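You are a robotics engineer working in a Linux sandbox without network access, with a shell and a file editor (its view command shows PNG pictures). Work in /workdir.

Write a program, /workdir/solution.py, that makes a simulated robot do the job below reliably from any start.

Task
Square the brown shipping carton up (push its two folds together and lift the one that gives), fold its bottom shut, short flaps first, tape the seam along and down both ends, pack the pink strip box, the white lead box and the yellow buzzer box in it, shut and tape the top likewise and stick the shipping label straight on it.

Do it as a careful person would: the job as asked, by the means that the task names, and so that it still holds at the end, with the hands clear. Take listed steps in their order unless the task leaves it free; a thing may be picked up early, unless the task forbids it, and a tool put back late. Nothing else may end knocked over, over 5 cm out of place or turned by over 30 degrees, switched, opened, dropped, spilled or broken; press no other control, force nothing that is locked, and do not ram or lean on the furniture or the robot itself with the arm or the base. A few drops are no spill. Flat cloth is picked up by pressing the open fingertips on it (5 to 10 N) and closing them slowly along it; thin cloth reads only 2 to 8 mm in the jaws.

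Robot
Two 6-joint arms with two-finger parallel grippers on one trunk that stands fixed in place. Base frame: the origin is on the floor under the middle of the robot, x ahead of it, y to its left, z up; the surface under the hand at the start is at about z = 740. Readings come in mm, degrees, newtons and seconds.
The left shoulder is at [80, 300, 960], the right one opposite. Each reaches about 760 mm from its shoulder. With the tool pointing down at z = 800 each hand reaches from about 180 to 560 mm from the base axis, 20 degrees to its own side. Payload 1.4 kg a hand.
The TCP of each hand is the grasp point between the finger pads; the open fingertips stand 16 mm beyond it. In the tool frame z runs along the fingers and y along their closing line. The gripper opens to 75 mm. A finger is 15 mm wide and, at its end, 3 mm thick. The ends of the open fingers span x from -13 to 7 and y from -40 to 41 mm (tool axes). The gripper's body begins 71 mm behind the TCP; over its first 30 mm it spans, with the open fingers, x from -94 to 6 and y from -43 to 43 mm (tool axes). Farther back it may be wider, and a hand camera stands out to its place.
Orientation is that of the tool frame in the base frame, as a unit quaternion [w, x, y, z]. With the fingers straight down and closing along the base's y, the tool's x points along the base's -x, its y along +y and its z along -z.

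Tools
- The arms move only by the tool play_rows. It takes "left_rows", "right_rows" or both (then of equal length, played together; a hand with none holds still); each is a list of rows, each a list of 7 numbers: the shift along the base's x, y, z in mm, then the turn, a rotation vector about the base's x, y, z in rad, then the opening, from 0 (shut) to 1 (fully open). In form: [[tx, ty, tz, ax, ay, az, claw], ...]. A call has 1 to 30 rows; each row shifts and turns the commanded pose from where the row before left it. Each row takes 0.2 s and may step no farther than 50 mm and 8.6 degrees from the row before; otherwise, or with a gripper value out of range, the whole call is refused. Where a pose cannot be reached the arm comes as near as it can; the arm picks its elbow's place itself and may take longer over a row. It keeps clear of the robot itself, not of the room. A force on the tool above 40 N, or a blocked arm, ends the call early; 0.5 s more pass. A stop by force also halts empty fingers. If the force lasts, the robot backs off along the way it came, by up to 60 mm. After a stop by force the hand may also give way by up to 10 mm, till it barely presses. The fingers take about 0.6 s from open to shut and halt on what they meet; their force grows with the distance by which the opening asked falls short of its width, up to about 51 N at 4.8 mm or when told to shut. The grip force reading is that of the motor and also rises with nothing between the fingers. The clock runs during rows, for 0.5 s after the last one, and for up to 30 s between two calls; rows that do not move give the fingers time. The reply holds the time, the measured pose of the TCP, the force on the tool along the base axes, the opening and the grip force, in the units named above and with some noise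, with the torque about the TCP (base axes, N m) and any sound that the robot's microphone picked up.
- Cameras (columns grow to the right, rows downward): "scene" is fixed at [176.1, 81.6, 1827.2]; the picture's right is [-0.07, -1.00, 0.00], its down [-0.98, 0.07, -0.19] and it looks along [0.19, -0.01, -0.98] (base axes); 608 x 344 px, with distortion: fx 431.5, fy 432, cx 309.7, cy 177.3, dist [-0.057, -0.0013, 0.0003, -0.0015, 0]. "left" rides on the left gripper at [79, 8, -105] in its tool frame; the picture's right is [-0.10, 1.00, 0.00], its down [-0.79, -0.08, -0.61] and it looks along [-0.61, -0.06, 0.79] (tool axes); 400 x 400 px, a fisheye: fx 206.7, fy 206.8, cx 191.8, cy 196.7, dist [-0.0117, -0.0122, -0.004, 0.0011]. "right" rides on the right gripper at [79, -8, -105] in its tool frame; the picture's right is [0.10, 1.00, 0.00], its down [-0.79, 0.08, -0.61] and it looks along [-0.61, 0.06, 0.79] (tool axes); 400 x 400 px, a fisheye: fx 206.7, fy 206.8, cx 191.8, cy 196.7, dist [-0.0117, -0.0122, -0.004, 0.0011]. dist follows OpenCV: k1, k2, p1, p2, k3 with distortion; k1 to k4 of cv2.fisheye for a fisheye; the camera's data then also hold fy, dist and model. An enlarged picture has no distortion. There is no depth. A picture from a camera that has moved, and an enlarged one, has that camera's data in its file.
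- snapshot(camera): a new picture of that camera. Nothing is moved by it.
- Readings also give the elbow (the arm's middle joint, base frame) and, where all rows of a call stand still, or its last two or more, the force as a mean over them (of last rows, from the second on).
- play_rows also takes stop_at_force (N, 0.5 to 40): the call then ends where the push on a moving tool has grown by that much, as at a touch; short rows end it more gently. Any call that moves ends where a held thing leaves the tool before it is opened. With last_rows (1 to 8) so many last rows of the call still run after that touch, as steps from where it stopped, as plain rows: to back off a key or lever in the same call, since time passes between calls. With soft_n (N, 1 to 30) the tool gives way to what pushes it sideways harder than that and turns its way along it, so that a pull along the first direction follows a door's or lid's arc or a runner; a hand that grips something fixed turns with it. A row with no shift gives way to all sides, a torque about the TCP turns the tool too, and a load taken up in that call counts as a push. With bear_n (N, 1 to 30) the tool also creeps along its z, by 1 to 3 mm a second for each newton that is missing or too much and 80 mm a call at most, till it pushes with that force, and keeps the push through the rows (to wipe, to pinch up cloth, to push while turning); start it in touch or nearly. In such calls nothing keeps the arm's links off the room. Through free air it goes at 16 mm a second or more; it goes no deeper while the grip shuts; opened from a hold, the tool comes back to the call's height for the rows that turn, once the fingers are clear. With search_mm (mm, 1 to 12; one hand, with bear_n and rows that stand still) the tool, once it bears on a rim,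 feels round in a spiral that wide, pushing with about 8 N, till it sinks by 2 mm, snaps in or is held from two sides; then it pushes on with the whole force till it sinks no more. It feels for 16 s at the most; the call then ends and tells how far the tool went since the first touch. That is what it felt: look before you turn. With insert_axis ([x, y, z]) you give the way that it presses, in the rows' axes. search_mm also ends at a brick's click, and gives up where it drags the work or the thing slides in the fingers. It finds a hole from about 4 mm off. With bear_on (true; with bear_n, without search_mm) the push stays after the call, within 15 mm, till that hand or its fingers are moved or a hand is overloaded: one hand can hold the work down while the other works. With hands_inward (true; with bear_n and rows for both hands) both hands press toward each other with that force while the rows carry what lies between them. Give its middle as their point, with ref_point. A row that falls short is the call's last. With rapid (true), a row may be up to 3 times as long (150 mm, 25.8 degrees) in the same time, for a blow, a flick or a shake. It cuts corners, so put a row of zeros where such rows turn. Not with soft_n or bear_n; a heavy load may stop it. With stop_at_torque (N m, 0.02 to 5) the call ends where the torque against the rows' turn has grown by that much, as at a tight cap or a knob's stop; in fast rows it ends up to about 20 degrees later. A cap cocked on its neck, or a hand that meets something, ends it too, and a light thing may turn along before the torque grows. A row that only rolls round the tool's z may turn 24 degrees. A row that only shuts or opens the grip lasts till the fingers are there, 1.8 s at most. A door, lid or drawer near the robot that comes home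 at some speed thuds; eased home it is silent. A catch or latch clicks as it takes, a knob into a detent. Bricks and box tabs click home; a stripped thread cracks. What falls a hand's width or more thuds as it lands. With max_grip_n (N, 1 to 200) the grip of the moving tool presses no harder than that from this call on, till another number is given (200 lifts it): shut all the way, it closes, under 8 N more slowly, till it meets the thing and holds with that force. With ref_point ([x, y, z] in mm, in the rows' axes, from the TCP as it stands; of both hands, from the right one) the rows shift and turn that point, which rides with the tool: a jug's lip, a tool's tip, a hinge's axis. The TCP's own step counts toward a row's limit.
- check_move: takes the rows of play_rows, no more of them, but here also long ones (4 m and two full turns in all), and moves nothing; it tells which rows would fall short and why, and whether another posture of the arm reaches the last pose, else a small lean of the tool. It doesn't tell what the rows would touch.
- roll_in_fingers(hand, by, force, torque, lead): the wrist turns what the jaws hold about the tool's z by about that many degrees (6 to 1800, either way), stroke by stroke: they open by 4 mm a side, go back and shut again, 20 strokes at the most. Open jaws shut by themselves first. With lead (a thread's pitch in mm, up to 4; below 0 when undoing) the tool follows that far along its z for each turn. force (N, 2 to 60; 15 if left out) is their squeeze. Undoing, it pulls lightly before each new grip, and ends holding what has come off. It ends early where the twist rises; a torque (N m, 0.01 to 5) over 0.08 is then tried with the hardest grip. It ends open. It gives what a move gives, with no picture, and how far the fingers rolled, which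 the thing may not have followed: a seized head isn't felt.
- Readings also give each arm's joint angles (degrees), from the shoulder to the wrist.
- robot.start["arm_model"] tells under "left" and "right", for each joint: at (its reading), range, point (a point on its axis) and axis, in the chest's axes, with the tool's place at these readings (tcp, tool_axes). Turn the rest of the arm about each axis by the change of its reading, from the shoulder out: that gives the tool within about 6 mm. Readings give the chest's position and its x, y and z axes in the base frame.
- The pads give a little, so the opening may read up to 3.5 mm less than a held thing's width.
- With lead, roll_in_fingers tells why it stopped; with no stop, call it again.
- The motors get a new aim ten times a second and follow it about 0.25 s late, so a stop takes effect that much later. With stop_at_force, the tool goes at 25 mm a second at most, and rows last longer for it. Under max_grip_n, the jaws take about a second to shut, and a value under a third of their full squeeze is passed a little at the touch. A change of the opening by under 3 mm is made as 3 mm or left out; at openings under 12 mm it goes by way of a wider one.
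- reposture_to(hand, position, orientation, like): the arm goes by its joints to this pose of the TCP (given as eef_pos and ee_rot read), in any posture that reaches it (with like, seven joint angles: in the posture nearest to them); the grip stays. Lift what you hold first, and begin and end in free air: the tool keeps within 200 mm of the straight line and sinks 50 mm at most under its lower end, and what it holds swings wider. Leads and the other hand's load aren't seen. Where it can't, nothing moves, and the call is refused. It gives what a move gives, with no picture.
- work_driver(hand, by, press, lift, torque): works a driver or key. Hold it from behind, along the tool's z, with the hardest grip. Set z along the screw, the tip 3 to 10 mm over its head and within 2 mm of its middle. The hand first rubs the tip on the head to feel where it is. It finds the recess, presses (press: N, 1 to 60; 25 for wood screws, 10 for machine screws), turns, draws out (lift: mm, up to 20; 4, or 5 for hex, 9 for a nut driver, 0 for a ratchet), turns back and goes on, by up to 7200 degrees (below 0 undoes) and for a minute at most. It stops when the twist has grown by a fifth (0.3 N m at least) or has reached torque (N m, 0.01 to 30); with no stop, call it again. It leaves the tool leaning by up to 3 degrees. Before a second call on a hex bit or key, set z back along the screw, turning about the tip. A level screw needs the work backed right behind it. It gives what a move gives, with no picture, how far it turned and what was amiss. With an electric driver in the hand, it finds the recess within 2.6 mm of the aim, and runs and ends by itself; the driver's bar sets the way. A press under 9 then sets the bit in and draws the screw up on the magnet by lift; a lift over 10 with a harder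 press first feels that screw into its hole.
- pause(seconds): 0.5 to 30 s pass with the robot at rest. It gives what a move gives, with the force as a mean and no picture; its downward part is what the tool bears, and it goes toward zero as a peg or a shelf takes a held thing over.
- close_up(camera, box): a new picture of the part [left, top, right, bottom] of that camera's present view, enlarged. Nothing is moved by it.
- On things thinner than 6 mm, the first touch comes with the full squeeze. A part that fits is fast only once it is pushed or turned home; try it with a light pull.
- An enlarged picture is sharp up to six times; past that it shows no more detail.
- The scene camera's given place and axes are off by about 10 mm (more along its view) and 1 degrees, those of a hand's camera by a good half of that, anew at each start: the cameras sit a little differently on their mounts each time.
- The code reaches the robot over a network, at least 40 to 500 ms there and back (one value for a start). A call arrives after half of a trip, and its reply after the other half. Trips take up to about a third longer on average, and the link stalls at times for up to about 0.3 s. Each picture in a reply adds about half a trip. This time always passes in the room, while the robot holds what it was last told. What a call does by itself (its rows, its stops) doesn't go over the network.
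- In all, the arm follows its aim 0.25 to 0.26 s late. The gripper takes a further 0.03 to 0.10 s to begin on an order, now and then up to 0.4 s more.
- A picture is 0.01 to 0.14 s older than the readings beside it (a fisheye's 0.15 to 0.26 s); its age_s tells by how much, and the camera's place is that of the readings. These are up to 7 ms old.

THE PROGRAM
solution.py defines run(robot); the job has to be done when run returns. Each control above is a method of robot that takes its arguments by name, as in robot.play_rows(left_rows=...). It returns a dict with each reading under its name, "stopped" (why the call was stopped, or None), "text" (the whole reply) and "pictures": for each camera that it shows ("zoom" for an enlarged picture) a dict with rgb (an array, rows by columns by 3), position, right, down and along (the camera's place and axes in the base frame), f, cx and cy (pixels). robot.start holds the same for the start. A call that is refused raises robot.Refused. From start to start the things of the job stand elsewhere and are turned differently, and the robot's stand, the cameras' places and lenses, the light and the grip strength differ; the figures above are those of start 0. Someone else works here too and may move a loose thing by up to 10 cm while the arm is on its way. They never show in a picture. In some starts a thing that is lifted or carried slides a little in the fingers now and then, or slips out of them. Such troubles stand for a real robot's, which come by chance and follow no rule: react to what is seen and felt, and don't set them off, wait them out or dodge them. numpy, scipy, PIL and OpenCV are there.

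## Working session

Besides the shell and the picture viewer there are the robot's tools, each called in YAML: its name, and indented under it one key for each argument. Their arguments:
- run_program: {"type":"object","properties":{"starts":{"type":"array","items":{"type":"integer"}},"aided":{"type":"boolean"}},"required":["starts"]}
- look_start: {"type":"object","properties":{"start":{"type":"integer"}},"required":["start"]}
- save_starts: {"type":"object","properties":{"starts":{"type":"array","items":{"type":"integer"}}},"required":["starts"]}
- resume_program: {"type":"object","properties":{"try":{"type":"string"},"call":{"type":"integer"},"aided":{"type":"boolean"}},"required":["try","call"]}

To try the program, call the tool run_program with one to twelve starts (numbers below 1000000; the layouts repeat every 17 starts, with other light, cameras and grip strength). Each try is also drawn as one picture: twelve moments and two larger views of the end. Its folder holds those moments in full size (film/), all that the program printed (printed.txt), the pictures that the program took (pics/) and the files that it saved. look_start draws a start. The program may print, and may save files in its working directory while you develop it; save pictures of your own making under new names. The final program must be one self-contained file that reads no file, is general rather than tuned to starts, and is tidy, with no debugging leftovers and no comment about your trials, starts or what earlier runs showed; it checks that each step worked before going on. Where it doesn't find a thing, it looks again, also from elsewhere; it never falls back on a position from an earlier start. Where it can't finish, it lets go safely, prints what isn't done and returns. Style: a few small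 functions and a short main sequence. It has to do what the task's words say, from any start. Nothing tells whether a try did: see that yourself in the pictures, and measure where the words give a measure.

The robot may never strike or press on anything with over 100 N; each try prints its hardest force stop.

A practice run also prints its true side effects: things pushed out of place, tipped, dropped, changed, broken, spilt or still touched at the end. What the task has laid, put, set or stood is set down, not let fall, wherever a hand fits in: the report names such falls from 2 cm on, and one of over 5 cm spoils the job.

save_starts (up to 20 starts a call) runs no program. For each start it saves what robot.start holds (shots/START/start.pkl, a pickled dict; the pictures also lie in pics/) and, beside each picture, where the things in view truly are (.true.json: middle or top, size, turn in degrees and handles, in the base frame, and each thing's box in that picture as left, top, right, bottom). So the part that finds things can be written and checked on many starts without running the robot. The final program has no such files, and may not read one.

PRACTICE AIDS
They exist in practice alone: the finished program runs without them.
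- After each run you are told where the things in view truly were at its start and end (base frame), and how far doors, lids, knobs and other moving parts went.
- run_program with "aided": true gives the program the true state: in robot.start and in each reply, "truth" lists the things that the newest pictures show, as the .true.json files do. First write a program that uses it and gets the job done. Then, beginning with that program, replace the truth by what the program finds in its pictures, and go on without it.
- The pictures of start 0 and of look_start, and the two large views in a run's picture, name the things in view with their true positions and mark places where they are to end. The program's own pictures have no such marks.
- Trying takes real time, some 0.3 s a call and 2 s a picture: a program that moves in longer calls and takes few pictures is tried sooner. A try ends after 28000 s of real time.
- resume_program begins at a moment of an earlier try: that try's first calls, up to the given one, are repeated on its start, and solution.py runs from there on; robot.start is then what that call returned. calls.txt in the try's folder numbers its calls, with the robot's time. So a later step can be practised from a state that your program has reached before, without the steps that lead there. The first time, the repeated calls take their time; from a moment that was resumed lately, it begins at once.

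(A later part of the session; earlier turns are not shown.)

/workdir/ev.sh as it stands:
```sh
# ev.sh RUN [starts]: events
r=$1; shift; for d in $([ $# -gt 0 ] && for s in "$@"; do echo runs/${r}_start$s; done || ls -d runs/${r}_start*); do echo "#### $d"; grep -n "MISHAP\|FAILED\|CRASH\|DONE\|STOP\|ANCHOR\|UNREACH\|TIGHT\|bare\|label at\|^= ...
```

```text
truly, at the start (base frame, mm): brown shipping carton middle [352.0, -39.0, 742.0], turned -93.0 degrees; pink strip box middle [332.0, 260.0, 758.0], turned -99.0 degrees; brown shipping carton inside top [307.0, -36.0, 818.0], turned -93.0 degrees; white lead box middle [472.0, 308.0, 759.0], turned -8.0 degrees; yellow buzzer box middle [512.0, 147.0, 757.0], turned 146.0 degrees; shipping label middle [500.0, -328.0, 815.0], turned -99.0 degrees; brown shipping carton back wall middle [343.0, -189.0, 751.0], turned to 178.0 degrees (shut 90.0, open 0.0); brown shipping carton front bottom flap middle [263.0, -34.0, 742.0], turned to 0.0 degrees (shut 90.0, open 0.0); brown shipping carton left wall middle [354.0, -4.0, 748.0], turned to 2.0 degrees (shut 90.0, open 0.0); brown shipping carton back bottom flap middle [254.0, -184.0, 751.0], turned to 0.0 degrees (shut 90.0, open 0.0); brown shipping carton left bottom flap middle [269.0, 1.0, 748.0], turned to 0.0 degrees (shut 90.0, open 0.0); brown shipping carton front top flap middle [440.0, -44.0, 742.0], turned to 0.0 degrees (shut 90.0, open 0.0); brown shipping carton back top flap middle [432.0, -194.0, 751.0], turned to 0.0 degrees (shut 90.0, open 0.0); brown shipping carton left top flap middle [438.0, -9.0, 748.0], turned to 0.0 degrees (shut 90.0, open 0.0); label feeder middle [525.0, -332.0, 777.0], turned -99.0 degrees
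truly, at the end (base frame, mm): brown shipping carton middle [395.0, 374.0, 792.0], turned -2.0 degrees; shipping label middle [500.0, -328.0, 815.0], turned -99.0 degrees; brown shipping carton left top flap middle [323.0, 301.0, 839.0], turned to 89.9 degrees (shut 90.0, open 0.0); brown shipping carton front top flap middle [394.0, 336.0, 843.0], turned to 90.3 degrees (shut 90.0, open 0.0); brown shipping carton back top flap middle [399.0, 259.0, 843.0], turned to 90.1 degrees (shut 90.0, open 0.0); brown shipping carton left wall middle [285.0, 300.0, 792.0], turned to 87.4 degrees (shut 90.0, open 0.0); brown shipping carton right top flap middle [470.0, 294.0, 839.0], turned to 89.9 degrees (shut 90.0, open 0.0); brown shipping carton back wall middle [398.0, 221.0, 792.0], turned to 92.6 degrees (shut 90.0, open 0.0); brown shipping carton back bottom flap middle [399.0, 259.0, 742.0], turned to 90.0 degrees (shut 90.0, open 0.0); brown shipping carton right wall middle [508.0, 294.0, 792.0], turned to 87.4 degrees (shut 90.0, open 0.0); label feeder middle [525.0, -332.0, 777.0], turned -99.0 degrees; red tape gun middle [563.0, -522.0, 769.0], turned 32.0 degrees
truly, parts that move: brown shipping carton back wall turns from 90 (shut) to 0 (open) degrees: 178 at the start, 59.5 to 178 on the way, 92.6 at the end; brown shipping carton front bottom flap turns from 90 (shut) to 0 (open) degrees: 0 at the start, -3.1 to 90.3 on the way, 90 at the end; brown shipping carton left wall turns from 90 (shut) to 0 (open) degrees: 2 at the start, 2 to 120.5 on the way, 87.4 at the end; brown shipping carton back bottom flap turns from 90 (shut) to 0 (open) degrees: 0 at the start, -7.3 to 90.3 on the way, 90 at the end; brown shipping carton left bottom flap turns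 from 90 (shut) to 0 (open) degrees: 0 at the start, 0 to 109.4 on the way, 89.7 at the end; brown shipping carton front top flap turns from 90 (shut) to 0 (open) degrees: 0 at the start, -7.5 to 90.3 on the way, 90.3 at the end; brown shipping carton back top flap turns from 90 (shut) to 0 (open) degrees: 0 at the start, -1 to 90.3 on the way, 90.1 at the end; brown shipping carton left top flap turns from 90 (shut) to 0 (open) degrees: 0 at the start, -0.8 to 126.8 on the way, 89.9 at the end

start 73: the program ran to its end; ended at 1325 s after 1065 calls; force stops 0; side effects: none; picture: runs/127_start73/film.png
truly, at the start (base frame, mm): pink strip box middle [435.0, 65.0, 758.0], turned 8.0 degrees; brown shipping carton inside top [352.0, -106.0, 818.0], turned -99.0 degrees; white lead box middle [459.0, 279.0, 759.0], turned 76.0 degrees; yellow buzzer box middle [647.0, 211.0, 757.0], turned -174.0 degrees; shipping label middle [565.0, -440.0, 815.0], turned -95.0 degrees; brown shipping carton back bottom flap middle [285.0, -248.0, 751.0], turned to 0.0 degrees (shut 90.0, open 0.0); brown shipping carton back wall middle [373.0, -261.0, 751.0], turned to 178.0 degrees (shut 90.0, open 0.0); brown shipping carton front bottom flap middle [308.0, -99.0, 742.0], turned to 0.0 degrees (shut 90.0, open 0.0); brown shipping carton back top flap middle [461.0, -274.0, 751.0], turned to 0.0 degrees (shut 90.0, open 0.0); brown shipping carton left bottom flap middle [317.0, -65.0, 748.0], turned to 0.0 degrees (shut 90.0, open 0.0); brown shipping carton left wall middle [401.0, -78.0, 748.0], turned to 2.0 degrees (shut 90.0, open 0.0); brown shipping carton front top flap middle [484.0, -126.0, 742.0], turned to 0.0 degrees (shut 90.0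, open 0.0); brown shipping carton left top flap middle [485.0, -91.0, 748.0], turned to 0.0 degrees (shut 90.0, open 0.0); label feeder middle [591.0, -442.0, 777.0], turned -95.0 degrees; leaflet middle [729.0, -122.0, 873.0], turned -95.0 degrees
truly, at the end (base frame, mm): brown shipping carton middle [481.0, 30.0, 792.0], turned -83.0 degrees; shipping label middle [373.0, 14.0, 846.0], turned 8.0 degrees; brown shipping carton left top flap middle [398.0, 91.0, 839.0], turned to 89.8 degrees (shut 90.0, open 0.0); brown shipping carton left wall middle [392.0, 129.0, 792.0], turned to 87.4 degrees (shut 90.0, open 0.0); brown shipping carton right top flap middle [413.0, -56.0, 839.0], turned to 89.8 degrees (shut 90.0, open 0.0); brown shipping carton right wall middle [419.0, -93.0, 792.0], turned to 87.4 degrees (shut 90.0, open 0.0); label feeder middle [591.0, -442.0, 777.0], turned -95.0 degrees; brown shipping carton back top flap middle [367.0, 10.0, 843.0], turned to 90.1 degrees (shut 90.0, open 0.0); brown shipping carton front top flap middle [443.0, 26.0, 843.0], turned to 90.1 degrees (shut 90.0, open 0.0); brown shipping carton back wall middle [330.0, 5.0, 792.0], turned to 92.6 degrees (shut 90.0, open 0.0)
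truly, parts that move: brown shipping carton back bottom flap turns from 90 (shut) to 0 (open) degrees: 0 at the start, -3.8 to 90.3 on the way, 90 at the end; brown shipping carton back wall turns from 90 (shut) to 0 (open) degrees: 178 at the start, 62.5 to 178 on the way, 92.6 at the end; brown shipping carton front bottom flap turns from 90 (shut) to 0 (open) degrees: 0 at the start, -1.9 to 90.3 on the way, 90 at the end; brown shipping carton back top flap turns from 90 (shut) to 0 (open) degrees: 0 at the start, -1.9 to 90.3 on the way, 90.1 at the end; brown shipping carton left bottom flap turns from 90 (shut) to 0 (open) degrees: 0 at the start, 0 to 122.1 on the way, 89.7 at the end; brown shipping carton left wall turns from 90 (shut) to 0 (open) degrees: 2 at the start, 2 to 117.5 on the way, 87.4 at the end; brown shipping carton front top flap turns from 90 (shut) to 0 (open) degrees: 0 at the start, -7.2 to 90.3 on the way, 90.1 at the end; brown shipping carton left top flap turns from 90 (shut) to 0 (open) degrees: 0 at the start, -1.3 to 129.7 on the way, 89.8 at the end

start 75: the program ran to its end; ended at 1473 s after 1193 calls; force stops 0; side effects: none; picture: runs/127_start75/film.png
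truly, at the start (base frame, mm): brown shipping carton middle [300.0, 84.0, 742.0], turned -70.0 degrees; pink strip box middle [428.0, 331.0, 758.0], turned -49.0 degrees; brown shipping carton inside top [259.0, 68.0, 818.0], turned -70.0 degrees; white lead box middle [260.0, 283.0, 759.0], turned -154.0 degrees; yellow buzzer box middle [570.0, -63.0, 757.0], turned -151.0 degrees; shipping label middle [524.0, -335.0, 815.0], turned -85.0 degrees; brown shipping carton left top flap middle [368.0, 146.0, 748.0], turned to 0.0 degrees (shut 90.0, open 0.0); red tape gun middle [381.0, -492.0, 769.0], turned 3.0 degrees; brown shipping carton left wall middle [288.0, 117.0, 748.0], turned to 2.0 degrees (shut 90.0, open 0.0); brown shipping carton front top flap middle [384.0, 115.0, 742.0], turned to 0.0 degrees (shut 90.0, open 0.0); brown shipping carton left bottom flap middle [209.0, 87.0, 748.0], turned to 0.0 degrees (shut 90.0, open 0.0); brown shipping carton front bottom flap middle [217.0, 53.0, 742.0], turned to 0.0 degrees (shut 90.0, open 0.0); brown shipping carton back top flap middle [436.0, -26.0, 751.0], turned to 0.0 degrees (shut 90.0, open 0.0); label feeder middle [550.0, -333.0, 777.0], turned -85.0 degrees; brown shipping carton back wall middle [353.0, -57.0, 751.0], turned to 178.0 degrees (shut 90.0, open 0.0); brown shipping carton back bottom flap middle [269.0, -88.0, 751.0], turned to 0.0 degrees (shut 90.0, open 0.0)
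truly, at the end (base frame, mm): brown shipping carton middle [488.0, 20.0, 792.0], turned -87.0 degrees; shipping label middle [382.0, 18.0, 845.0], turned 3.0 degrees; red tape gun middle [383.0, -493.0, 769.0], turned 2.0 degrees; brown shipping carton left top flap middle [409.0, 86.0, 839.0], turned to 89.8 degrees (shut 90.0, open 0.0); brown shipping carton left wall middle [405.0, 124.0, 792.0], turned to 87.4 degrees (shut 90.0, open 0.0); label feeder middle [549.0, -333.0, 777.0], turned -85.0 degrees; brown shipping carton right top flap middle [414.0, -61.0, 839.0], turned to 89.8 degrees (shut 90.0, open 0.0); brown shipping carton right wall middle [417.0, -99.0, 792.0], turned to 87.4 degrees (shut 90.0, open 0.0); brown shipping carton back top flap middle [373.0, 7.0, 843.0], turned to 90.1 degrees (shut 90.0, open 0.0); brown shipping carton front top flap middle [450.0, 18.0, 843.0], turned to 90.1 degrees (shut 90.0, open 0.0); brown shipping carton back wall middle [335.0, 5.0, 792.0], turned to 92.6 degrees (shut 90.0, open 0.0)
truly, parts that move: brown shipping carton left top flap turns from 90 (shut) to 0 (open) degrees: 0 at the start, -1.9 to 126.3 on the way, 89.8 at the end; brown shipping carton left wall turns from 90 (shut) to 0 (open) degrees: 2 at the start, 2 to 118.1 on the way, 87.4 at the end; brown shipping carton front top flap turns from 90 (shut) to 0 (open) degrees: 0 at the start, -7.4 to 90.3 on the way, 90.1 at the end; brown shipping carton left bottom flap turns from 90 (shut) to 0 (open) degrees: 0 at the start, 0 to 123.3 on the way, 89.7 at the end; brown shipping carton front bottom flap turns from 90 (shut) to 0 (open) degrees: 0 at the start, -1.9 to 90.3 on the way, 90 at the end; brown shipping carton back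 top flap turns from 90 (shut) to 0 (open) degrees: 0 at the start, -1.5 to 90.3 on the way, 90.1 at the end; brown shipping carton back wall turns from 90 (shut) to 0 (open) degrees: 178 at the start, 61.9 to 178 on the way, 92.6 at the end; brown shipping carton back bottom flap turns from 90 (shut) to 0 (open) degrees: 0 at the start, -7 to 90.3 on the way, 90 at the end

start 77: the program ran to its end; ended at 1599 s after 1143 calls; force stops 0; side effects: none; picture: runs/127_start77/film.png
truly, at the start (base frame, mm): brown shipping carton middle [339.0, -27.0, 742.0], turned -94.0 degrees; pink strip box middle [303.0, 176.0, 758.0], turned -9.0 degrees; brown shipping carton inside top [295.0, -24.0, 818.0], turned -94.0 degrees; white lead box middle [240.0, 327.0, 759.0], turned -108.0 degrees; yellow buzzer box middle [400.0, 366.0, 757.0], turned 80.0 degrees; shipping label middle [544.0, -361.0, 815.0], turned -96.0 degrees; brown shipping carton front bottom flap middle [251.0, -21.0, 742.0], turned to 0.0 degrees (shut 90.0, open 0.0); brown shipping carton left bottom flap middle [257.0, 14.0, 748.0], turned to 0.0 degrees (shut 90.0, open 0.0); brown shipping carton back bottom flap middle [241.0, -171.0, 751.0], turned to 0.0 degrees (shut 90.0, open 0.0); brown shipping carton left wall middle [342.0, 8.0, 748.0], turned to 2.0 degrees (shut 90.0, open 0.0); brown shipping carton back wall middle [329.0, -177.0, 751.0], turned to 178.0 degrees (shut 90.0, open 0.0); brown shipping carton front top flap middle [428.0, -33.0, 742.0], turned to 0.0 degrees (shut 90.0, open 0.0); brown shipping carton left top flap middle [427.0, 2.0, 748.0], turned to 0.0 degrees (shut 90.0, open 0.0); brown shipping carton back top flap middle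 [418.0, -183.0, 751.0], turned to 0.0 degrees (shut 90.0, open 0.0); leaflet middle [576.0, 21.0, 873.0], turned -85.0 degrees
truly, at the end (base frame, mm): brown shipping carton middle [460.0, 11.0, 792.0], turned -81.0 degrees; shipping label middle [354.0, -12.0, 845.0], turned 8.0 degrees; red tape gun middle [331.0, -490.0, 769.0], turned 24.0 degrees; brown shipping carton left top flap middle [374.0, 68.0, 839.0], turned to 89.8 degrees (shut 90.0, open 0.0); brown shipping carton left wall middle [366.0, 105.0, 792.0], turned to 87.4 degrees (shut 90.0, open 0.0); brown shipping carton right top flap middle [395.0, -78.0, 839.0], turned to 89.8 degrees (shut 90.0, open 0.0); brown shipping carton right wall middle [403.0, -116.0, 792.0], turned to 87.4 degrees (shut 90.0, open 0.0); label feeder middle [570.0, -364.0, 777.0], turned -96.0 degrees; brown shipping carton front top flap middle [422.0, 4.0, 843.0], turned to 90.1 degrees (shut 90.0, open 0.0); brown shipping carton back top flap middle [347.0, -15.0, 843.0], turned to 90.1 degrees (shut 90.0, open 0.0); brown shipping carton back wall middle [309.0, -21.0, 792.0], turned to 92.6 degrees (shut 90.0, open 0.0)
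truly, parts that move: brown shipping carton front bottom flap turns from 90 (shut) to 0 (open) degrees: 0 at the start, -2 to 90.3 on the way, 90 at the end; brown shipping carton left bottom flap turns from 90 (shut) to 0 (open) degrees: 0 at the start, 0 to 119.1 on the way, 89.7 at the end; brown shipping carton back bottom flap turns from 90 (shut) to 0 (open) degrees: 0 at the start, -4.9 to 90.3 on the way, 90 at the end; brown shipping carton left wall turns from 90 (shut) to 0 (open) degrees: 2 at the start, 2 to 118 on the way, 87.4 at the end; brown shipping carton back wall turns from 90 (shut) to 0 (open) degrees: 178 at the start, 62 to 178 on the way, 92.6 at the end; brown shipping carton front top flap turns from 90 (shut) to 0 (open) degrees: 0 at the start, -7.3 to 90.3 on the way, 90.1 at the end; brown shipping carton left top flap turns from 90 (shut) to 0 (open) degrees: 0 at the start, -1.5 to 127.8 on the way, 89.8 at the end; brown shipping carton back top flap turns from 90 (shut) to 0 (open) degrees: 0 at the start, -2 to 90.3 on the way, 90.1 at the end

start 80: the program ran to its end; ended at 2566 s after 2323 calls; force stops 1, the hardest at 40 N; side effects: none; picture: runs/127_start80/film.png
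truly, at the start (base frame, mm): pink strip box middle [338.0, 217.0, 758.0], turned 178.0 degrees; brown shipping carton inside top [368.0, 3.0, 818.0], turned -93.0 degrees; white lead box middle [453.0, 308.0, 759.0], turned 11.0 degrees; yellow buzzer box middle [617.0, 151.0, 757.0], turned -45.0 degrees; shipping label middle [605.0, -335.0, 815.0], turned -83.0 degrees; brown shipping carton back bottom flap middle [315.0, -144.0, 751.0], turned to 0.0 degrees (shut 90.0, open 0.0); brown shipping carton left bottom flap middle [329.0, 40.0, 748.0], turned to 0.0 degrees (shut 90.0, open 0.0); brown shipping carton back wall middle [403.0, -149.0, 751.0], turned to 178.0 degrees (shut 90.0, open 0.0); brown shipping carton front bottom flap middle [323.0, 5.0, 742.0], turned to 0.0 degrees (shut 90.0, open 0.0); brown shipping carton left wall middle [414.0, 35.0, 748.0], turned to 2.0 degrees (shut 90.0, open 0.0); brown shipping carton back top flap middle [492.0, -155.0, 751.0], turned to 0.0 degrees (shut 90.0, open 0.0); brown shipping carton left top flap middle [499.0, 30.0, 748.0], turned to 0.0 degrees (shut 90.0, open 0.0); brown shipping carton front top flap middle [501.0, -5.0, 742.0], turned to 0.0 degrees (shut 90.0, open 0.0); label feeder middle [630.0, -332.0, 777.0], turned -83.0 degrees
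truly, at the end (base frame, mm): brown shipping carton middle [434.0, 317.0, 792.0], turned -3.0 degrees; brown shipping carton inside top [430.0, 240.0, 748.0], turned -3.0 degrees; shipping label middle [605.0, -335.0, 815.0], turned -83.0 degrees; brown shipping carton left top flap middle [360.0, 245.0, 839.0], turned to 90.0 degrees (shut 90.0, open 0.0); brown shipping carton front top flap middle [432.0, 279.0, 843.0], turned to 90.3 degrees (shut 90.0, open 0.0); brown shipping carton left wall middle [322.0, 245.0, 792.0], turned to 87.4 degrees (shut 90.0, open 0.0); brown shipping carton back top flap middle [435.0, 201.0, 843.0], turned to 90.2 degrees (shut 90.0, open 0.0); brown shipping carton right top flap middle [507.0, 235.0, 839.0], turned to 90.0 degrees (shut 90.0, open 0.0); brown shipping carton back wall middle [433.0, 163.0, 792.0], turned to 92.6 degrees (shut 90.0, open 0.0); red tape gun middle [481.0, -512.0, 769.0], turned 37.0 degrees; brown shipping carton back bottom flap middle [435.0, 201.0, 742.0], turned to 90.0 degrees (shut 90.0, open 0.0); brown shipping carton right wall middle [545.0, 234.0, 792.0], turned to 87.4 degrees (shut 90.0, open 0.0); label feeder middle [630.0, -332.0, 777.0], turned -83.0 degrees
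truly, parts that move: brown shipping carton back bottom flap turns from 90 (shut) to 0 (open) degrees: 0 at the start, -6.6 to 90.3 on the way, 90 at the end; brown shipping carton left bottom flap turns from 90 (shut) to 0 (open) degrees: 0 at the start, 0 to 121.2 on the way, 89.7 at the end; brown shipping carton back wall turns from 90 (shut) to 0 (open) degrees: 178 at the start, 60.2 to 178 on the way, 92.6 at the end; brown shipping carton front bottom flap turns from 90 (shut) to 0 (open) degrees: 0 at the start, -1.5 to 90.3 on the way, 90 at the end; brown shipping carton left wall turns from 90 (shut) to 0 (open) degrees: 2 at the start, 2 to 119.8 on the way, 87.4 at the end; brown shipping carton back top flap turns from 90 (shut) to 0 (open) degrees: 0 at the start, -1.9 to 90.3 on the way, 90.2 at the end; brown shipping carton left top flap turns from 90 (shut) to 0 (open) degrees: 0 at the start, -1.4 to 124.2 on the way, 90 at the end; brown shipping carton front top flap turns from 90 (shut) to 0 (open) degrees: 0 at the start, -7.4 to 90.4 on the way, 90.3 at the end

start 81: the program ran to its end; ended at 1615 s after 1043 calls; force stops 0; side effects: none; picture: runs/127_start81/film.png
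truly, at the start (base frame, mm): brown shipping carton middle [261.0, -80.0, 742.0], turned -80.0 degrees; pink strip box middle [332.0, 186.0, 758.0], turned 36.0 degrees; brown shipping carton inside top [217.0, -88.0, 818.0], turned -80.0 degrees; white lead box middle [229.0, 336.0, 759.0], turned 129.0 degrees; yellow buzzer box middle [455.0, 149.0, 757.0], turned -12.0 degrees; shipping label middle [543.0, -408.0, 815.0], turned -66.0 degrees; brown shipping carton back top flap middle [375.0, -212.0, 751.0], turned to 0.0 degrees (shut 90.0, open 0.0); brown shipping carton back wall middle [287.0, -228.0, 751.0], turned to 178.0 degrees (shut 90.0, open 0.0); brown shipping carton front top flap middle [348.0, -64.0, 742.0], turned to 0.0 degrees (shut 90.0, open 0.0); brown shipping carton left top flap middle [338.0, -30.0, 748.0], turned to 0.0 degrees (shut 90.0, open 0.0); brown shipping carton back bottom flap middle [200.0, -243.0, 751.0], turned to 0.0 degrees (shut 90.0, open 0.0); brown shipping carton left wall middle [254.0, -46.0, 748.0], turned to 2.0 degrees (shut 90.0, open 0.0); brown shipping carton front bottom flap middle [173.0, -96.0, 742.0], turned to 0.0 degrees (shut 90.0, open 0.0); brown shipping carton left bottom flap middle [171.0, -61.0, 748.0], turned to 0.0 degrees (shut 90.0, open 0.0); red tape gun middle [323.0, -478.0, 769.0], turned 3.0 degrees; label feeder middle [567.0, -397.0, 777.0], turned -66.0 degrees
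truly, at the end (base frame, mm): brown shipping carton middle [497.0, 17.0, 792.0], turned -87.0 degrees; shipping label middle [389.0, 12.0, 845.0], turned 2.0 degrees; red tape gun middle [326.0, -480.0, 769.0], turned 2.0 degrees; brown shipping carton left top flap middle [419.0, 84.0, 839.0], turned to 89.8 degrees (shut 90.0, open 0.0); brown shipping carton left wall middle [415.0, 122.0, 792.0], turned to 87.5 degrees (shut 90.0, open 0.0); brown shipping carton right top flap middle [423.0, -64.0, 839.0], turned to 89.8 degrees (shut 90.0, open 0.0); label feeder middle [567.0, -397.0, 777.0], turned -66.0 degrees; brown shipping carton right wall middle [426.0, -102.0, 792.0], turned to 87.5 degrees (shut 90.0, open 0.0); brown shipping carton back top flap middle [382.0, 5.0, 843.0], turned to 90.1 degrees (shut 90.0, open 0.0); brown shipping carton front top flap middle [459.0, 15.0, 843.0], turned to 90.1 degrees (shut 90.0, open 0.0); brown shipping carton back wall middle [344.0, 3.0, 792.0], turned to 92.5 degrees (shut 90.0, open 0.0)
truly, parts that move: brown shipping carton back top flap turns from 90 (shut) to 0 (open) degrees: 0 at the start, -2.4 to 90.3 on the way, 90.1 at the end; brown shipping carton back wall turns from 90 (shut) to 0 (open) degrees: 178 at the start, 60.3 to 178 on the way, 92.5 at the end; brown shipping carton front top flap turns from 90 (shut) to 0 (open) degrees: 0 at the start, -7.3 to 90.3 on the way, 90.1 at the end; brown shipping carton left top flap turns from 90 (shut) to 0 (open) degrees: 0 at the start, 0 to 125.6 on the way, 89.8 at the end; brown shipping carton back bottom flap turns from 90 (shut) to 0 (open) degrees: 0 at the start, -6.9 to 90.3 on the way, 90 at the end; brown shipping carton left wall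 turns from 90 (shut) to 0 (open) degrees: 2 at the start, 2 to 119.7 on the way, 87.5 at the end; brown shipping carton front bottom flap turns from 90 (shut) to 0 (open) degrees: 0 at the start, -1.1 to 90.3 on the way, 90 at the end; brown shipping carton left bottom flap turns from 90 (shut) to 0 (open) degrees: 0 at the start, 0 to 125.5 on the way, 89.7 at the end

start 82: the program ran to its end; ended at 1733 s after 1259 calls; force stops 0; side effects: none; picture: runs/127_start82/film.png
truly, at the start (base frame, mm): pink strip box middle [557.0, -39.0, 758.0], turned 89.0 degrees; brown shipping carton inside top [320.0, -107.0, 818.0], turned -83.0 degrees; white lead box middle [389.0, 237.0, 759.0], turned 34.0 degrees; yellow buzzer box middle [328.0, 114.0, 757.0], turned 42.0 degrees; shipping label middle [594.0, -382.0, 815.0], turned -115.0 degrees; brown shipping carton back bottom flap middle [295.0, -261.0, 751.0], turned to 0.0 degrees (shut 90.0, open 0.0); brown shipping carton back wall middle [383.0, -251.0, 751.0], turned to 178.0 degrees (shut 90.0, open 0.0); brown shipping carton left bottom flap middle [276.0, -77.0, 748.0], turned to 0.0 degrees (shut 90.0, open 0.0); brown shipping carton front bottom flap middle [276.0, -113.0, 742.0], turned to 0.0 degrees (shut 90.0, open 0.0); brown shipping carton back top flap middle [471.0, -240.0, 751.0], turned to 0.0 degrees (shut 90.0, open 0.0); brown shipping carton left wall middle [360.0, -67.0, 748.0], turned to 2.0 degrees (shut 90.0, open 0.0); brown shipping carton front top flap middle [453.0, -91.0, 742.0], turned to 0.0 degrees (shut 90.0, open 0.0); brown shipping carton left top flap middle [445.0, -57.0, 748.0], turned to 0.0 degrees (shut 90.0, open 0.0); label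 feeder middle [617.0, -393.0, 777.0], turned -115.0 degrees; red tape gun middle [479.0, -562.0, 769.0], turned 4.0 degrees; leaflet middle [726.0, -84.0, 873.0], turned -93.0 degrees
truly, at the end (base frame, mm): brown shipping carton middle [485.0, 44.0, 792.0], turned -82.0 degrees; shipping label middle [378.0, 30.0, 845.0], turned 9.0 degrees; brown shipping carton left top flap middle [401.0, 103.0, 839.0], turned to 89.8 degrees (shut 90.0, open 0.0); brown shipping carton left wall middle [394.0, 141.0, 792.0], turned to 87.4 degrees (shut 90.0, open 0.0); brown shipping carton right top flap middle [419.0, -43.0, 839.0], turned to 89.8 degrees (shut 90.0, open 0.0); brown shipping carton right wall middle [426.0, -81.0, 792.0], turned to 87.4 degrees (shut 90.0, open 0.0); red tape gun middle [483.0, -564.0, 769.0], turned 5.0 degrees; label feeder middle [617.0, -393.0, 777.0], turned -115.0 degrees; brown shipping carton back top flap middle [372.0, 22.0, 843.0], turned to 90.1 degrees (shut 90.0, open 0.0); brown shipping carton front top flap middle [448.0, 39.0, 843.0], turned to 90.1 degrees (shut 90.0, open 0.0); brown shipping carton back wall middle [334.0, 16.0, 792.0], turned to 92.6 degrees (shut 90.0, open 0.0)
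truly, parts that move: brown shipping carton back bottom flap turns from 90 (shut) to 0 (open) degrees: 0 at the start, -7.2 to 90.3 on the way, 90 at the end; brown shipping carton back wall turns from 90 (shut) to 0 (open) degrees: 178 at the start, 62.8 to 178 on the way, 92.6 at the end; brown shipping carton left bottom flap turns from 90 (shut) to 0 (open) degrees: 0 at the start, 0 to 121.3 on the way, 89.7 at the end; brown shipping carton front bottom flap turns from 90 (shut) to 0 (open) degrees: 0 at the start, -2.6 to 90.3 on the way, 90 at the end; brown shipping carton back top flap turns from 90 (shut) to 0 (open) degrees: 0 at the start, -2.2 to 90.3 on the way, 90.1 at the end; brown shipping carton left wall turns from 90 (shut) to 0 (open) degrees: 2 at the start, 2 to 117.2 on the way, 87.4 at the end; brown shipping carton front top flap turns from 90 (shut) to 0 (open) degrees: 0 at the start, -7.6 to 90.3 on the way, 90.1 at the end; brown shipping carton left top flap turns from 90 (shut) to 0 (open) degrees: 0 at the start, 0 to 124.9 on the way, 89.8 at the end

start 83: the program ran to its end; ended at 436 s after 323 calls; force stops 0; side effects: sample strips was dropped, not set down; pink strip box was let fall 6 cm into its place; picture: runs/127_start83/film.png
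truly, at the start (base frame, mm): brown shipping carton middle [349.0, 8.0, 742.0], turned -122.0 degrees; pink strip box middle [366.0, 252.0, 758.0], turned 144.0 degrees; brown shipping carton inside top [311.0, 31.0, 818.0], turned -122.0 degrees; white lead box middle [220.0, 367.0, 759.0], turned -120.0 degrees; yellow buzzer box middle [423.0, 382.0, 757.0], turned 95.0 degrees; shipping label middle [460.0, -293.0, 815.0], turned -90.0 degrees; brown shipping carton front bottom flap middle [273.0, 54.0, 742.0], turned to 0.0 degrees (shut 90.0, open 0.0); brown shipping carton back bottom flap middle [195.0, -73.0, 751.0], turned to 0.0 degrees (shut 90.0, open 0.0); brown shipping carton left bottom flap middle [295.0, 82.0, 748.0], turned to 0.0 degrees (shut 90.0, open 0.0); brown shipping carton back wall middle [271.0, -120.0, 751.0], turned to 178.0 degrees (shut 90.0, open 0.0); brown shipping carton left wall middle [367.0, 38.0, 748.0], turned to 2.0 degrees (shut 90.0, open 0.0); brown shipping carton front top flap middle [425.0, -39.0, 742.0], turned to 0.0 degrees (shut 90.0, open 0.0); brown shipping carton back top flap middle [346.0, -166.0, 751.0], turned to 0.0 degrees (shut 90.0, open 0.0); brown shipping carton left top flap middle [440.0, -7.0, 748.0], turned to 0.0 degrees (shut 90.0, open 0.0); label feeder middle [486.0, -293.0, 777.0], turned -90.0 degrees; leaflet middle [694.0, -5.0, 873.0], turned -87.0 degrees
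truly, at the end (base frame, mm): brown shipping carton middle [349.0, 8.0, 742.0], turned -122.0 degrees; pink strip box middle [431.0, 364.0, 792.0], turned 160.0 degrees; brown shipping carton inside top [311.0, 31.0, 818.0], turned -122.0 degrees; white lead box middle [249.0, 386.0, 759.0], turned -121.0 degrees; yellow buzzer box middle [422.0, 382.0, 757.0], turned 95.0 degrees; shipping label middle [460.0, -293.0, 815.0], turned -90.0 degrees; red tape gun middle [344.0, -436.0, 769.0], turned -2.0 degrees; label feeder middle [486.0, -293.0, 777.0], turned -90.0 degrees; brown shipping carton right top flap middle [325.0, -194.0, 744.0], turned to -0.0 degrees (shut 90.0, open 0.0); brown shipping carton back top flap middle [346.0, -166.0, 751.0], turned to 0.0 degrees (shut 90.0, open 0.0); brown shipping carton right wall middle [252.0, -150.0, 744.0], turned to 2.0 degrees (shut 90.0, open 0.0); brown shipping carton back wall middle [271.0, -120.0, 751.0], turned to 178.0 degrees (shut 90.0, open 0.0); brown shipping carton left bottom flap middle [295.0, 82.0, 748.0], turned to 0.0 degrees (shut 90.0, open 0.0); brown shipping carton back bottom flap middle [195.0, -73.0, 751.0], turned to 0.0 degrees (shut 90.0, open 0.0); brown shipping carton front bottom flap middle [273.0, 54.0, 742.0], turned to 0.0 degrees (shut 90.0, open 0.0); brown shipping carton left wall middle [367.0, 38.0, 748.0], turned to 2.0 degrees (shut 90.0, open 0.0)
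truly, parts that move: brown shipping carton front bottom flap turns from 90 (shut) to 0 (open) degrees: 0 at the start, 0 to 0 on the way, 0 at the end; brown shipping carton back bottom flap turns from 90 (shut) to 0 (open) degrees: 0 at the start, 0 to 0 on the way, 0 at the end; brown shipping carton left bottom flap turns from 90 (shut) to 0 (open) degrees: 0 at the start, 0 to 0 on the way, 0 at the end; brown shipping carton back wall turns from 90 (shut) to 0 (open) degrees: 178 at the start, 178 to 178 on the way, 178 at the end; brown shipping carton left wall turns from 90 (shut) to 0 (open) degrees: 2 at the start, 2 to 2 on the way, 2 at the end; brown shipping carton front top flap turns from 90 (shut) to 0 (open) degrees: 0 at the start, 0 to 0 on the way, 0 at the end; brown shipping carton back top flap turns from 90 (shut) to 0 (open) degrees: 0 at the start, 0 to 0 on the way, 0 at the end; brown shipping carton left top flap turns from 90 (shut) to 0 (open) degrees: 0 at the start, 0 to 0 on the way, 0 at the end

start 84: the program ran to its end; ended at 1591 s after 1157 calls; force stops 0; side effects: none; picture: runs/127_start84/film.png
truly, at the start (base frame, mm): pink strip box middle [240.0, 113.0, 758.0], turned -9.0 degrees; brown shipping carton inside top [403.0, -188.0, 818.0], turned -177.0 degrees; white lead box middle [399.0, 237.0, 759.0], turned 1.0 degrees; yellow buzzer box middle [512.0, 153.0, 757.0], turned 44.0 degrees; shipping label middle [455.0, -450.0, 815.0], turned -90.0 degrees; brown shipping carton back top flap middle [259.0, -329.0, 751.0], turned to 0.0 degrees (shut 90.0, open 0.0); brown shipping carton front top flap middle [409.0, -322.0, 742.0], turned to 0.0 degrees (shut 90.0, open 0.0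); brown shipping carton back wall middle [255.0, -240.0, 751.0], turned to 178.0 degrees (shut 90.0, open 0.0); brown shipping carton left top flap middle [444.0, -316.0, 748.0], turned to 0.0 degrees (shut 90.0, open 0.0); brown shipping carton left wall middle [440.0, -231.0, 748.0], turned to 2.0 degrees (shut 90.0, open 0.0); brown shipping carton back bottom flap middle [251.0, -151.0, 751.0], turned to 0.0 degrees (shut 90.0, open 0.0); brown shipping carton front bottom flap middle [401.0, -144.0, 742.0], turned to 0.0 degrees (shut 90.0, open 0.0); label feeder middle [481.0, -450.0, 777.0], turned -90.0 degrees; brown shipping carton left bottom flap middle [436.0, -147.0, 748.0], turned to 0.0 degrees (shut 90.0, open 0.0); red tape gun middle [344.0, -576.0, 769.0], turned 10.0 degrees; leaflet middle [669.0, -130.0, 873.0], turned -90.0 degrees
truly, at the end (base frame, mm): brown shipping carton middle [487.0, -5.0, 792.0], turned -91.0 degrees; shipping label middle [384.0, -5.0, 845.0], turned -3.0 degrees; label feeder middle [480.0, -450.0, 777.0], turned -90.0 degrees; red tape gun middle [343.0, -572.0, 769.0], turned 9.0 degrees; brown shipping carton left top flap middle [412.0, 67.0, 839.0], turned to 89.8 degrees (shut 90.0, open 0.0); brown shipping carton left wall middle [411.0, 105.0, 792.0], turned to 87.4 degrees (shut 90.0, open 0.0); brown shipping carton right top flap middle [407.0, -81.0, 839.0], turned to 89.8 degrees (shut 90.0, open 0.0); brown shipping carton right wall middle [408.0, -119.0, 792.0], turned to 87.4 degrees (shut 90.0, open 0.0); brown shipping carton back top flap middle [371.0, -10.0, 843.0], turned to 90.1 degrees (shut 90.0, open 0.0); brown shipping carton front top flap middle [448.0, -4.0, 843.0], turned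 to 90.1 degrees (shut 90.0, open 0.0); brown shipping carton back wall middle [333.0, -9.0, 792.0], turned to 92.6 degrees (shut 90.0, open 0.0)
truly, parts that move: brown shipping carton back top flap turns from 90 (shut) to 0 (open) degrees: 0 at the start, -2.8 to 90.3 on the way, 90.1 at the end; brown shipping carton front top flap turns from 90 (shut) to 0 (open) degrees: 0 at the start, -7.1 to 90.3 on the way, 90.1 at the end; brown shipping carton back wall turns from 90 (shut) to 0 (open) degrees: 178 at the start, 62.6 to 178 on the way, 92.6 at the end; brown shipping carton left top flap turns from 90 (shut) to 0 (open) degrees: 0 at the start, -1.5 to 125.5 on the way, 89.8 at the end; brown shipping carton left wall turns from 90 (shut) to 0 (open) degrees: 2 at the start, 2 to 117.4 on the way, 87.4 at the end; brown shipping carton back bottom flap turns from 90 (shut) to 0 (open) degrees: 0 at the start, -7.1 to 90.3 on the way, 90 at the end; brown shipping carton front bottom flap turns from 90 (shut) to 0 (open) degrees: 0 at the start, -1.5 to 90.3 on the way, 90 at the end; brown shipping carton left bottom flap turns from 90 (shut) to 0 (open) degrees: 0 at the start, 0 to 122.6 on the way, 89.7 at the end
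```

```bash
cd /workdir; N=22 bash ev.sh 127
```

```text
#### runs/127_start69
[9] 212:STOP row 9 (right hand): the held thing left the tool [] []
[9] 239:MISHAP the tape does not hold the seam call 878 
[9] 251:STOP row 5 (right hand): the held thing left the tool [] ['right']
[9] 252:MISHAP something slipped out of the fingers call 909 
[9] 283:    bare [(0), (0), (24)]
[9] 284:MISHAP the tape does not cover the seam and both its ends call 1020 
[9] 323:    bare [(0), (0), (24)]
[9] 324:MISHAP the tape does not cover the seam and both its ends call 1154 
[9] 325:FAILED the tape does not cover the seam and both its ends call 1162
#### runs/127_start70
[11] 294:    label at (([ -4. , -33.8]), (176.56753555777695))
[12] 296:DONE t1302
#### runs/127_start71
[11] 291:    label at (([ -1.4, -31. ]), (178.57018797340473))
[12] 293:DONE t1270
#### runs/127_start72
[4] 135:MISHAP the tape does not hold the seam call 507 
[9] 329:MISHAP the carton is not as it should be call 1199 
[9] 333:TIGHT left -3.245996533376598 [349.1 -15.4 878.3]
[9] 334:TIGHT left -6.349936957057437 [ 545.5  117.4 1031.7]
[9] 337:MISHAP cannot find the carton call 1261 
[9] 341:TIGHT left -3.245996533376598 [349.1 -15.4 878.3]
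[9] 342:TIGHT left -6.349936957057437 [ 545.5  117.4 1031.7]
[9] 345:MISHAP cannot find the carton call 1323 
[9] 346:FAILED cannot find the carton call 1331
#### runs/127_start73
[11] 293:    label at (([  0.9, -31.2]), (-179.734383132166))
[12] 295:DONE t1325
#### runs/127_start75
[3] 108:MISHAP the long flaps did not fold call 415 
[9] 281:STOP row 10 (right hand): the held thing left the tool [] []
[9] 284:STOP row 2 (right hand): the held thing left the tool [] []
[11] 346:    label at (([ -6.5, -30.7]), (-179.80691253617098))
[12] 348:DONE t1472
#### runs/127_start77
[1] 31:STOP row 3 (left hand): the held thing left the tool [] ['left']
[1] 32:MISHAP something slipped out of the fingers call 131 
[9] 227:STOP row 7 (right hand): the held thing left the tool [] []
[9] 254:MISHAP the tape does not hold the seam call 886 
[11] 325:    label at (([  4. , -29.5]), (-179.96726374237264))
[12] 327:DONE t1599
#### runs/127_start80
[3] 101:MISHAP the long flaps did not fold call 372 
[9] 279:STOP row 2 (left hand): the force on the tool passed its limit at 40 N [] []
[9] 280:STOP  [('right', '9', '7.0')] []
[9] 552:ANCHOR right False [-0.3 -3.   0.  -2.2  4.9 -1.6] time: 1497.0
[9] 562:MISHAP the carton is not as it should be call 1245 
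[9] 566:STOP  [('left', '7', '17.0')] []
[9] 866:MISHAP an arm cannot get any farther call 1563 
[9] 867:STOP  [('left', '1', '11.0')] []
[9] 870:ANCHOR left False [ 0.3  0.4  1.1 -2.   0.4  2.1] time: 1828.4
[9] 880:STOP  [('left', '7', '16.0')] []
[9] 1180:MISHAP an arm cannot get any farther call 1885 
[9] 1181:STOP  [('left', '1', '14.0')] []
[9] 1237:ANCHOR left False [ 0.5  0.3  1.3 -2.1  0.1  2. ] time: 2192.8
[9] 1247:STOP  [('left', '7', '18.0')] []
[9] 1547:MISHAP an arm cannot get any farther call 2260 
[9] 1548:STOP  [('left', '1', '13.0')] []
[9] 1602:ANCHOR left False [ 0.3  0.4  1.  -2.1  0.4  1.9] time: 2556.7
[9] 1609:FAILED an arm cannot get any farther call 2323
#### runs/127_start81
[11] 292:    label at (([ -3.6, -30.9]), (-179.921660192979))
[12] 294:DONE t1615
#### runs/127_start82
[1] 19:STOP row 1 (left hand): the held thing left the tool [] ['left']
[1] 20:MISHAP something slipped out of the fingers call 103 
[5] 175:UNREACHABLE left [419.8 155.3 935.7] (([  0.9,  40.6,  82.6,  84.8, -75.6,  93.2]), (3.1836338311671994))
[9] 259:STOP row 1 (right hand): the held thing left the tool [] ['right']
[9] 260:MISHAP something slipped out of the fingers call 870 
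[9] 298:MISHAP the tape does not hold the seam call 1013 
[11] 365:    label at (([ -4.7, -30.7]), (-179.03901755236873))
[12] 367:DONE t1733
#### runs/127_start83
[1] 27:STOP row 8 (left hand): the held thing left the tool [] ['left']
[1] 28:MISHAP something slipped out of the fingers call 120 
[1] 43:MISHAP cannot find the yellow call 185 
[1] 74:FAILED cannot find the yellow call 323
#### runs/127_start84
[4] 127:STOP row 1 (right hand): the held thing left the tool [] ['right']
[4] 128:MISHAP something slipped out of the fingers call 493 
[5] 177:UNREACHABLE right [ 419.8 -155.3  935.7] (([ -0.9,  40.6,  82.6,  84.8,  75.6, -93.2]), (3.1836338311672705))
[11] 319:    label at (([  0.2, -25. ]), (178.09361681873162))
[12] 321:DONE t1590
```

```bash
cd /workdir && c(){ sed 's/np\.\(float\|int\)64//g; s/array//g' | cut -c1-170; }; for s in 72; do echo "### $s"; sed -n '100,160p;300,332p' runs/127_start$s/log.txt | c; done
```

```text
### 72
   #28 t438 slr [410.9 -60.5 918. ] yaw 4.6 tip 0 w=88 n=44 f=44 l=89 r=89 fit 0.37 | off [0.1 0.6] -0.2  tip 0
   slid t446 l at [365.3  42.9 904.7] err [ 2.  -6.3  4.1] 1.8deg F [-2.6  3.2 -0.3] w 55.9
   slid t446 r at [ 410.9 -201.1  904. ] err [-2.1  8.2  3.5] 2.0deg F [-0.9 -1.8 -1.9] w 56.0
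   #29 t449 slr [391.8 -78.4 918. ] yaw 45.4 tip 0 w=88 n=44 f=44 l=89 r=89 fit 0.45 | off [0.9 0.4] -0.1  tip 0
turning grip 25 10
gun stand (0, -40, 30) -10 -> 10
    gun score 1.80
   #30 t459 gun [ 538. -472.] 5 err [-0.8  1.1] -0.4 ['s', 'r']
    arrived [-1.3 -0.7 -1.1]
   grip t465 r at [ 483.9 -495.8  764.6] err [ 2.4 -2.5  1.6] 0.7deg F [-2.4  1.9  2.2] w 21.9
    gun score 1.74
   #31 t478 gun [ 539. -515.] 35 err [-1.3 -1. ] -0.5 ['s', 'r']
turning grip 25 10
    gun score 1.64
   #32 t488 gun [ 539. -515.] 34 err [-0.6 -1.5] -1.1 ['s', 'r']
    arrived [-0.5  0.3  0.1]
   grip t495 r at [ 514.  -552.9  765.2] err [-0.1 -0.1  1.2] 0.5deg F [-5.7  4.3  1.1] w 21.9
   #33 t503 sl [392.9 -79.9 918. ] yaw 45.6 tip 0 w=88 n=45 f=43 l=89 r=89 fit 0.33 | off [ 1.9 -1.1] 0.1  tip 0
   #34 t514 s [391.5 -77.3 918. ] yaw 46.2 tip 0 w=88 n=84 f=94 l=89 r=89 fit 0.35 | off [-0.8  1.5] 0.8 n-6 tip 0
     ready roller [162.   -1.9 -29.9] F [ 0.4  0.5 -2.8] w 21.9 grip off [-1.4 -3.1 -7.4]
     up roller [126.   -0.2 -21.4] F [ 3.7  0.8 -8.5] w 21.9 
     over roller [91.8 -1.7 17.3] F [ 5.   2.7 -1.8] w 21.9 
     first half roller [ 7.1  0.5 14. ] F [3.8 2.1 4. ] w 21.9 grip off [-0.6 -1.5 -6.1]
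     second half roller [-91.6   0.6  14. ] F [ 3.1 -2.3  0.2] w 21.9 
     edge roller [-100.9   -1.7   14. ] F [ 1.4 -2.5  0.7] w 21.9 
     round roller [-135.6   -0.3  -20.2] F [-0.3 -1.  -1. ] w 21.9 
     down roller [-125.4    0.8  -53.9] F [-4.5 -0.7 -0.8] w 21.9 grip off [-3.  -3.4 -5.7]
     cut roller [-131.5    7.7  -47.9] F [-4.3  1.3 -3.5] w 21.9 
     away roller [-157.1   -0.9  -72.6] F [ 1.6 -1.7 -2.9] w 21.9 
    gun score 1.74
   #38 t592 gun [ 550. -522.] 34 err [1.1 0.6] -0.8 ['s', 'r']
   #39 t592 s [395.9 -85.4 918. ] yaw 46.3 tip 0 w=88 n=84 f=94 l=89 r=89 fit 0.25 | off [0.8 0.6] 0.2 n-6 f+41 tip 0
camera left (-40, 62, 0, 230) 10 1.00
camera right (80, 50, -40, 230) 10 0.70
   #41 t605 slr [394.8 -85.2 918. ] yaw 46.2 tip 0 w=88 n=52 f=53 l=89 r=89 fit 0.37 | off [-0.4  0.9] 0.1  tip 0
MISHAP the tape does not hold the seam call 507 
   #42 t620 sr [395.4 -84.7 918. ] yaw 46.3 tip 0 w=89 n=57 f=57 l=75 r=91 fit 0.44 | off [0.3 1.4] 0.2 l-13 tip 0
    gun score 1.92
   #43 t620 gun [ 548. -521.] 35 ['s', 'r']
    label score 2.50
   #44 t620 label [ 498. -331.] -10 err [-0.6  1.5] -0.4 ['s', 'r']
    yellow score 4.59
   #45 t620 yellow [393. 311.] -0 err [-0.6 -1.1] -0.6 ['s', 'l']
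    pink score 4.77
   #46 t620 pink [334. 399.] -0 err [ 1.1 -2.8] -0.4 ['s', 'l']
    white score 3.64
   #47 t620 white [475. 398.] 120 err [-1.8 -3. ] 0.1 ['s', 'l']
site (0, 0, 0) worth 10
turning grip 35 10
    gun score 1.66
   #48 t632 gun [ 549. -522.] 34 err [0.2 0.5] -0.7 ['s', 'r']
    arrived [-2.6  0.7 -2.3]
   grip t640 r at [ 522.8 -559.3  761.5] err [-1.2  0.8 -2.5] 0.2deg F [ 1.5 -0.8  3.1] w 21.9
   #49 t650 sl [397.1 -87.1 918. ] yaw 46.1 tip 0 w=89 n=53 f=50 l=75 r=91 fit 0.30 | off [ 2. -1.] 0.0 l-13 tip 0
   #50 t661 s [398.1 -91.1 918. ] yaw 43.3 tip 0 w=89 n=85 f=94 l=75 r=91 fit 0.37 | off [-0.7  1.8] 0.8 n-5 f+5 l-15 tip 0
     ready roller [153.5   8.7 -31.8] F [-0.6  0.7 -7.3] w 21.9 grip off [-3.1 -3.5  0.1]
     up roller [126.2  -1.7 -21.6] F [ 5.9  0.4 -7. ] w 21.9 
     over roller [94.4 -1.8 17.9] F [ 5.5  2.3 -2.3] w 21.9 
     first half roller [ 8.8  0.6 13.8] F [3.4 1.7 3. ] w 21.9 grip off [-1.7 -1.3  1.1]
     second half roller [-89.   -0.3  13.9] F [ 2.3 -2.8 -0.9] w 21.9 
     edge roller [-99.2  -2.4  14.2] F [ 2.9 -2.7  0.7] w 21.9 
   #100 t1272 slr [401.4 -59.7 843. ] yaw 48.5 tip 0 w=92 n=51 f=53 l=89 r=89 fit 0.43 | off [-0.4  1.1] -0.3  tip 0
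MISHAP the tape does not hold the seam call 1094 
   #101 t1286 sr [401.5 -60.1 843. ] yaw 48.3 tip 0 w=92 n=54 f=56 l=90 r=86 fit 0.52 | off [-0.3  0.7] -0.5  tip 0
    gun score 1.95
   #102 t1286 gun [ 562. -522.] 32 err [-0.2  2.5] -0.6 ['s', 'r']
    label score 2.47
   #103 t1286 label [ 498. -331.] -10 err [-0.7  1.7] -0.4 ['s', 'r']
site (10, 20, 4) worth 10
turning grip 35 10
    gun score 1.67
   #104 t1297 gun [ 562. -526.] 31 err [-0.3 -0.8] -1.0 ['s', 'r']
    arrived [ 0.8 -1.2 -0.5]
   grip t1305 r at [ 535.7 -562.4  763.5] err [ 1.3 -0.3 -0.5] 0.2deg F [-7.4  5.6  1.8] w 21.9
   #105 t1314 sl [402.6 -60.7 843. ] yaw 48.6 tip 0 w=92 n=53 f=50 l=90 r=86 fit 0.37 | off [0.8 0.1] -0.2  tip 0
   #106 t1326 s [405.  -61.3 843. ] yaw 51.0 tip 0 w=92 n=92 f=81 l=90 r=86 fit 0.37 | off [-1.   1.2] -0.1 n+5 f-10 tip 0
     ready roller [159.5  -7.4 -29.4] F [ 3.8  2.1 -4.3] w 21.9 grip off [-3.8 -3.6 -2.2]
     up roller [126.1   1.4 -19.6] F [ 5.8  2.  -7.2] w 21.9 
     over roller [91.6 -1.1 16.7] F [ 5.2  2.4 -3.6] w 21.9 
     first half roller [ 9.   2.5 14.2] F [3.7 1.6 3. ] w 21.9 grip off [-3.  -0.9 -0.3]
     second half roller [-87.5  -0.1  14. ] F [ 0.8 -2.3  2.3] w 21.9 
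     edge roller [-104.5   -1.5   13.8] F [ 2.  -2.8  0.4] w 21.9 
     round roller [-135.3    0.3  -20.8] F [ 0.2 -0.9 -0.9] w 21.9 
     down roller [-126.1    1.6  -54.6] F [-5.3 -0.9 -0.3] w 21.9 grip off [-3.1 -1.9 -0.4]
     cut roller [-131.7    7.8  -51.1] F [-4.3  3.1 -4. ] w 21.9 
     away roller [-157.3    1.   -68.5] F [ 3.3 -3.6 -3. ] w 21.9 
     HEARD heard: thud
    gun score 1.68
   #110 t1406 gun [ 560. -527.] 31 err [1.1 1.3] -0.6 ['s', 'r']
   #111 t1406 s [403.8 134.1 843. ] yaw 50.5 tip 0 w=92 n=92 f=81 l=90 r=86 fit -0.65 | off [  -1.2 -159.8] -37.2 f-10 tip 0
MISHAP the carton is not as it should be call 1199 
   #112 t1420 sr [209.2 205.7 843. ] yaw 75.0 tip 0 w=92 n=87 f=83 l=89 r=90 fit -1.21 | off [-195.8  -88.2] -12.7 f-7 tip 0
camera right (-80, 15, 0, 230) 10 0.97
   #113 t1431 sr [ 509.3 -304.3  843. ] yaw 32.1 tip 0 w=92 n=93 f=66 l=92 r=32 fit -0.88 | off [ 104.3 -598.2] -55.6 f-24 r-58 tip 0
```

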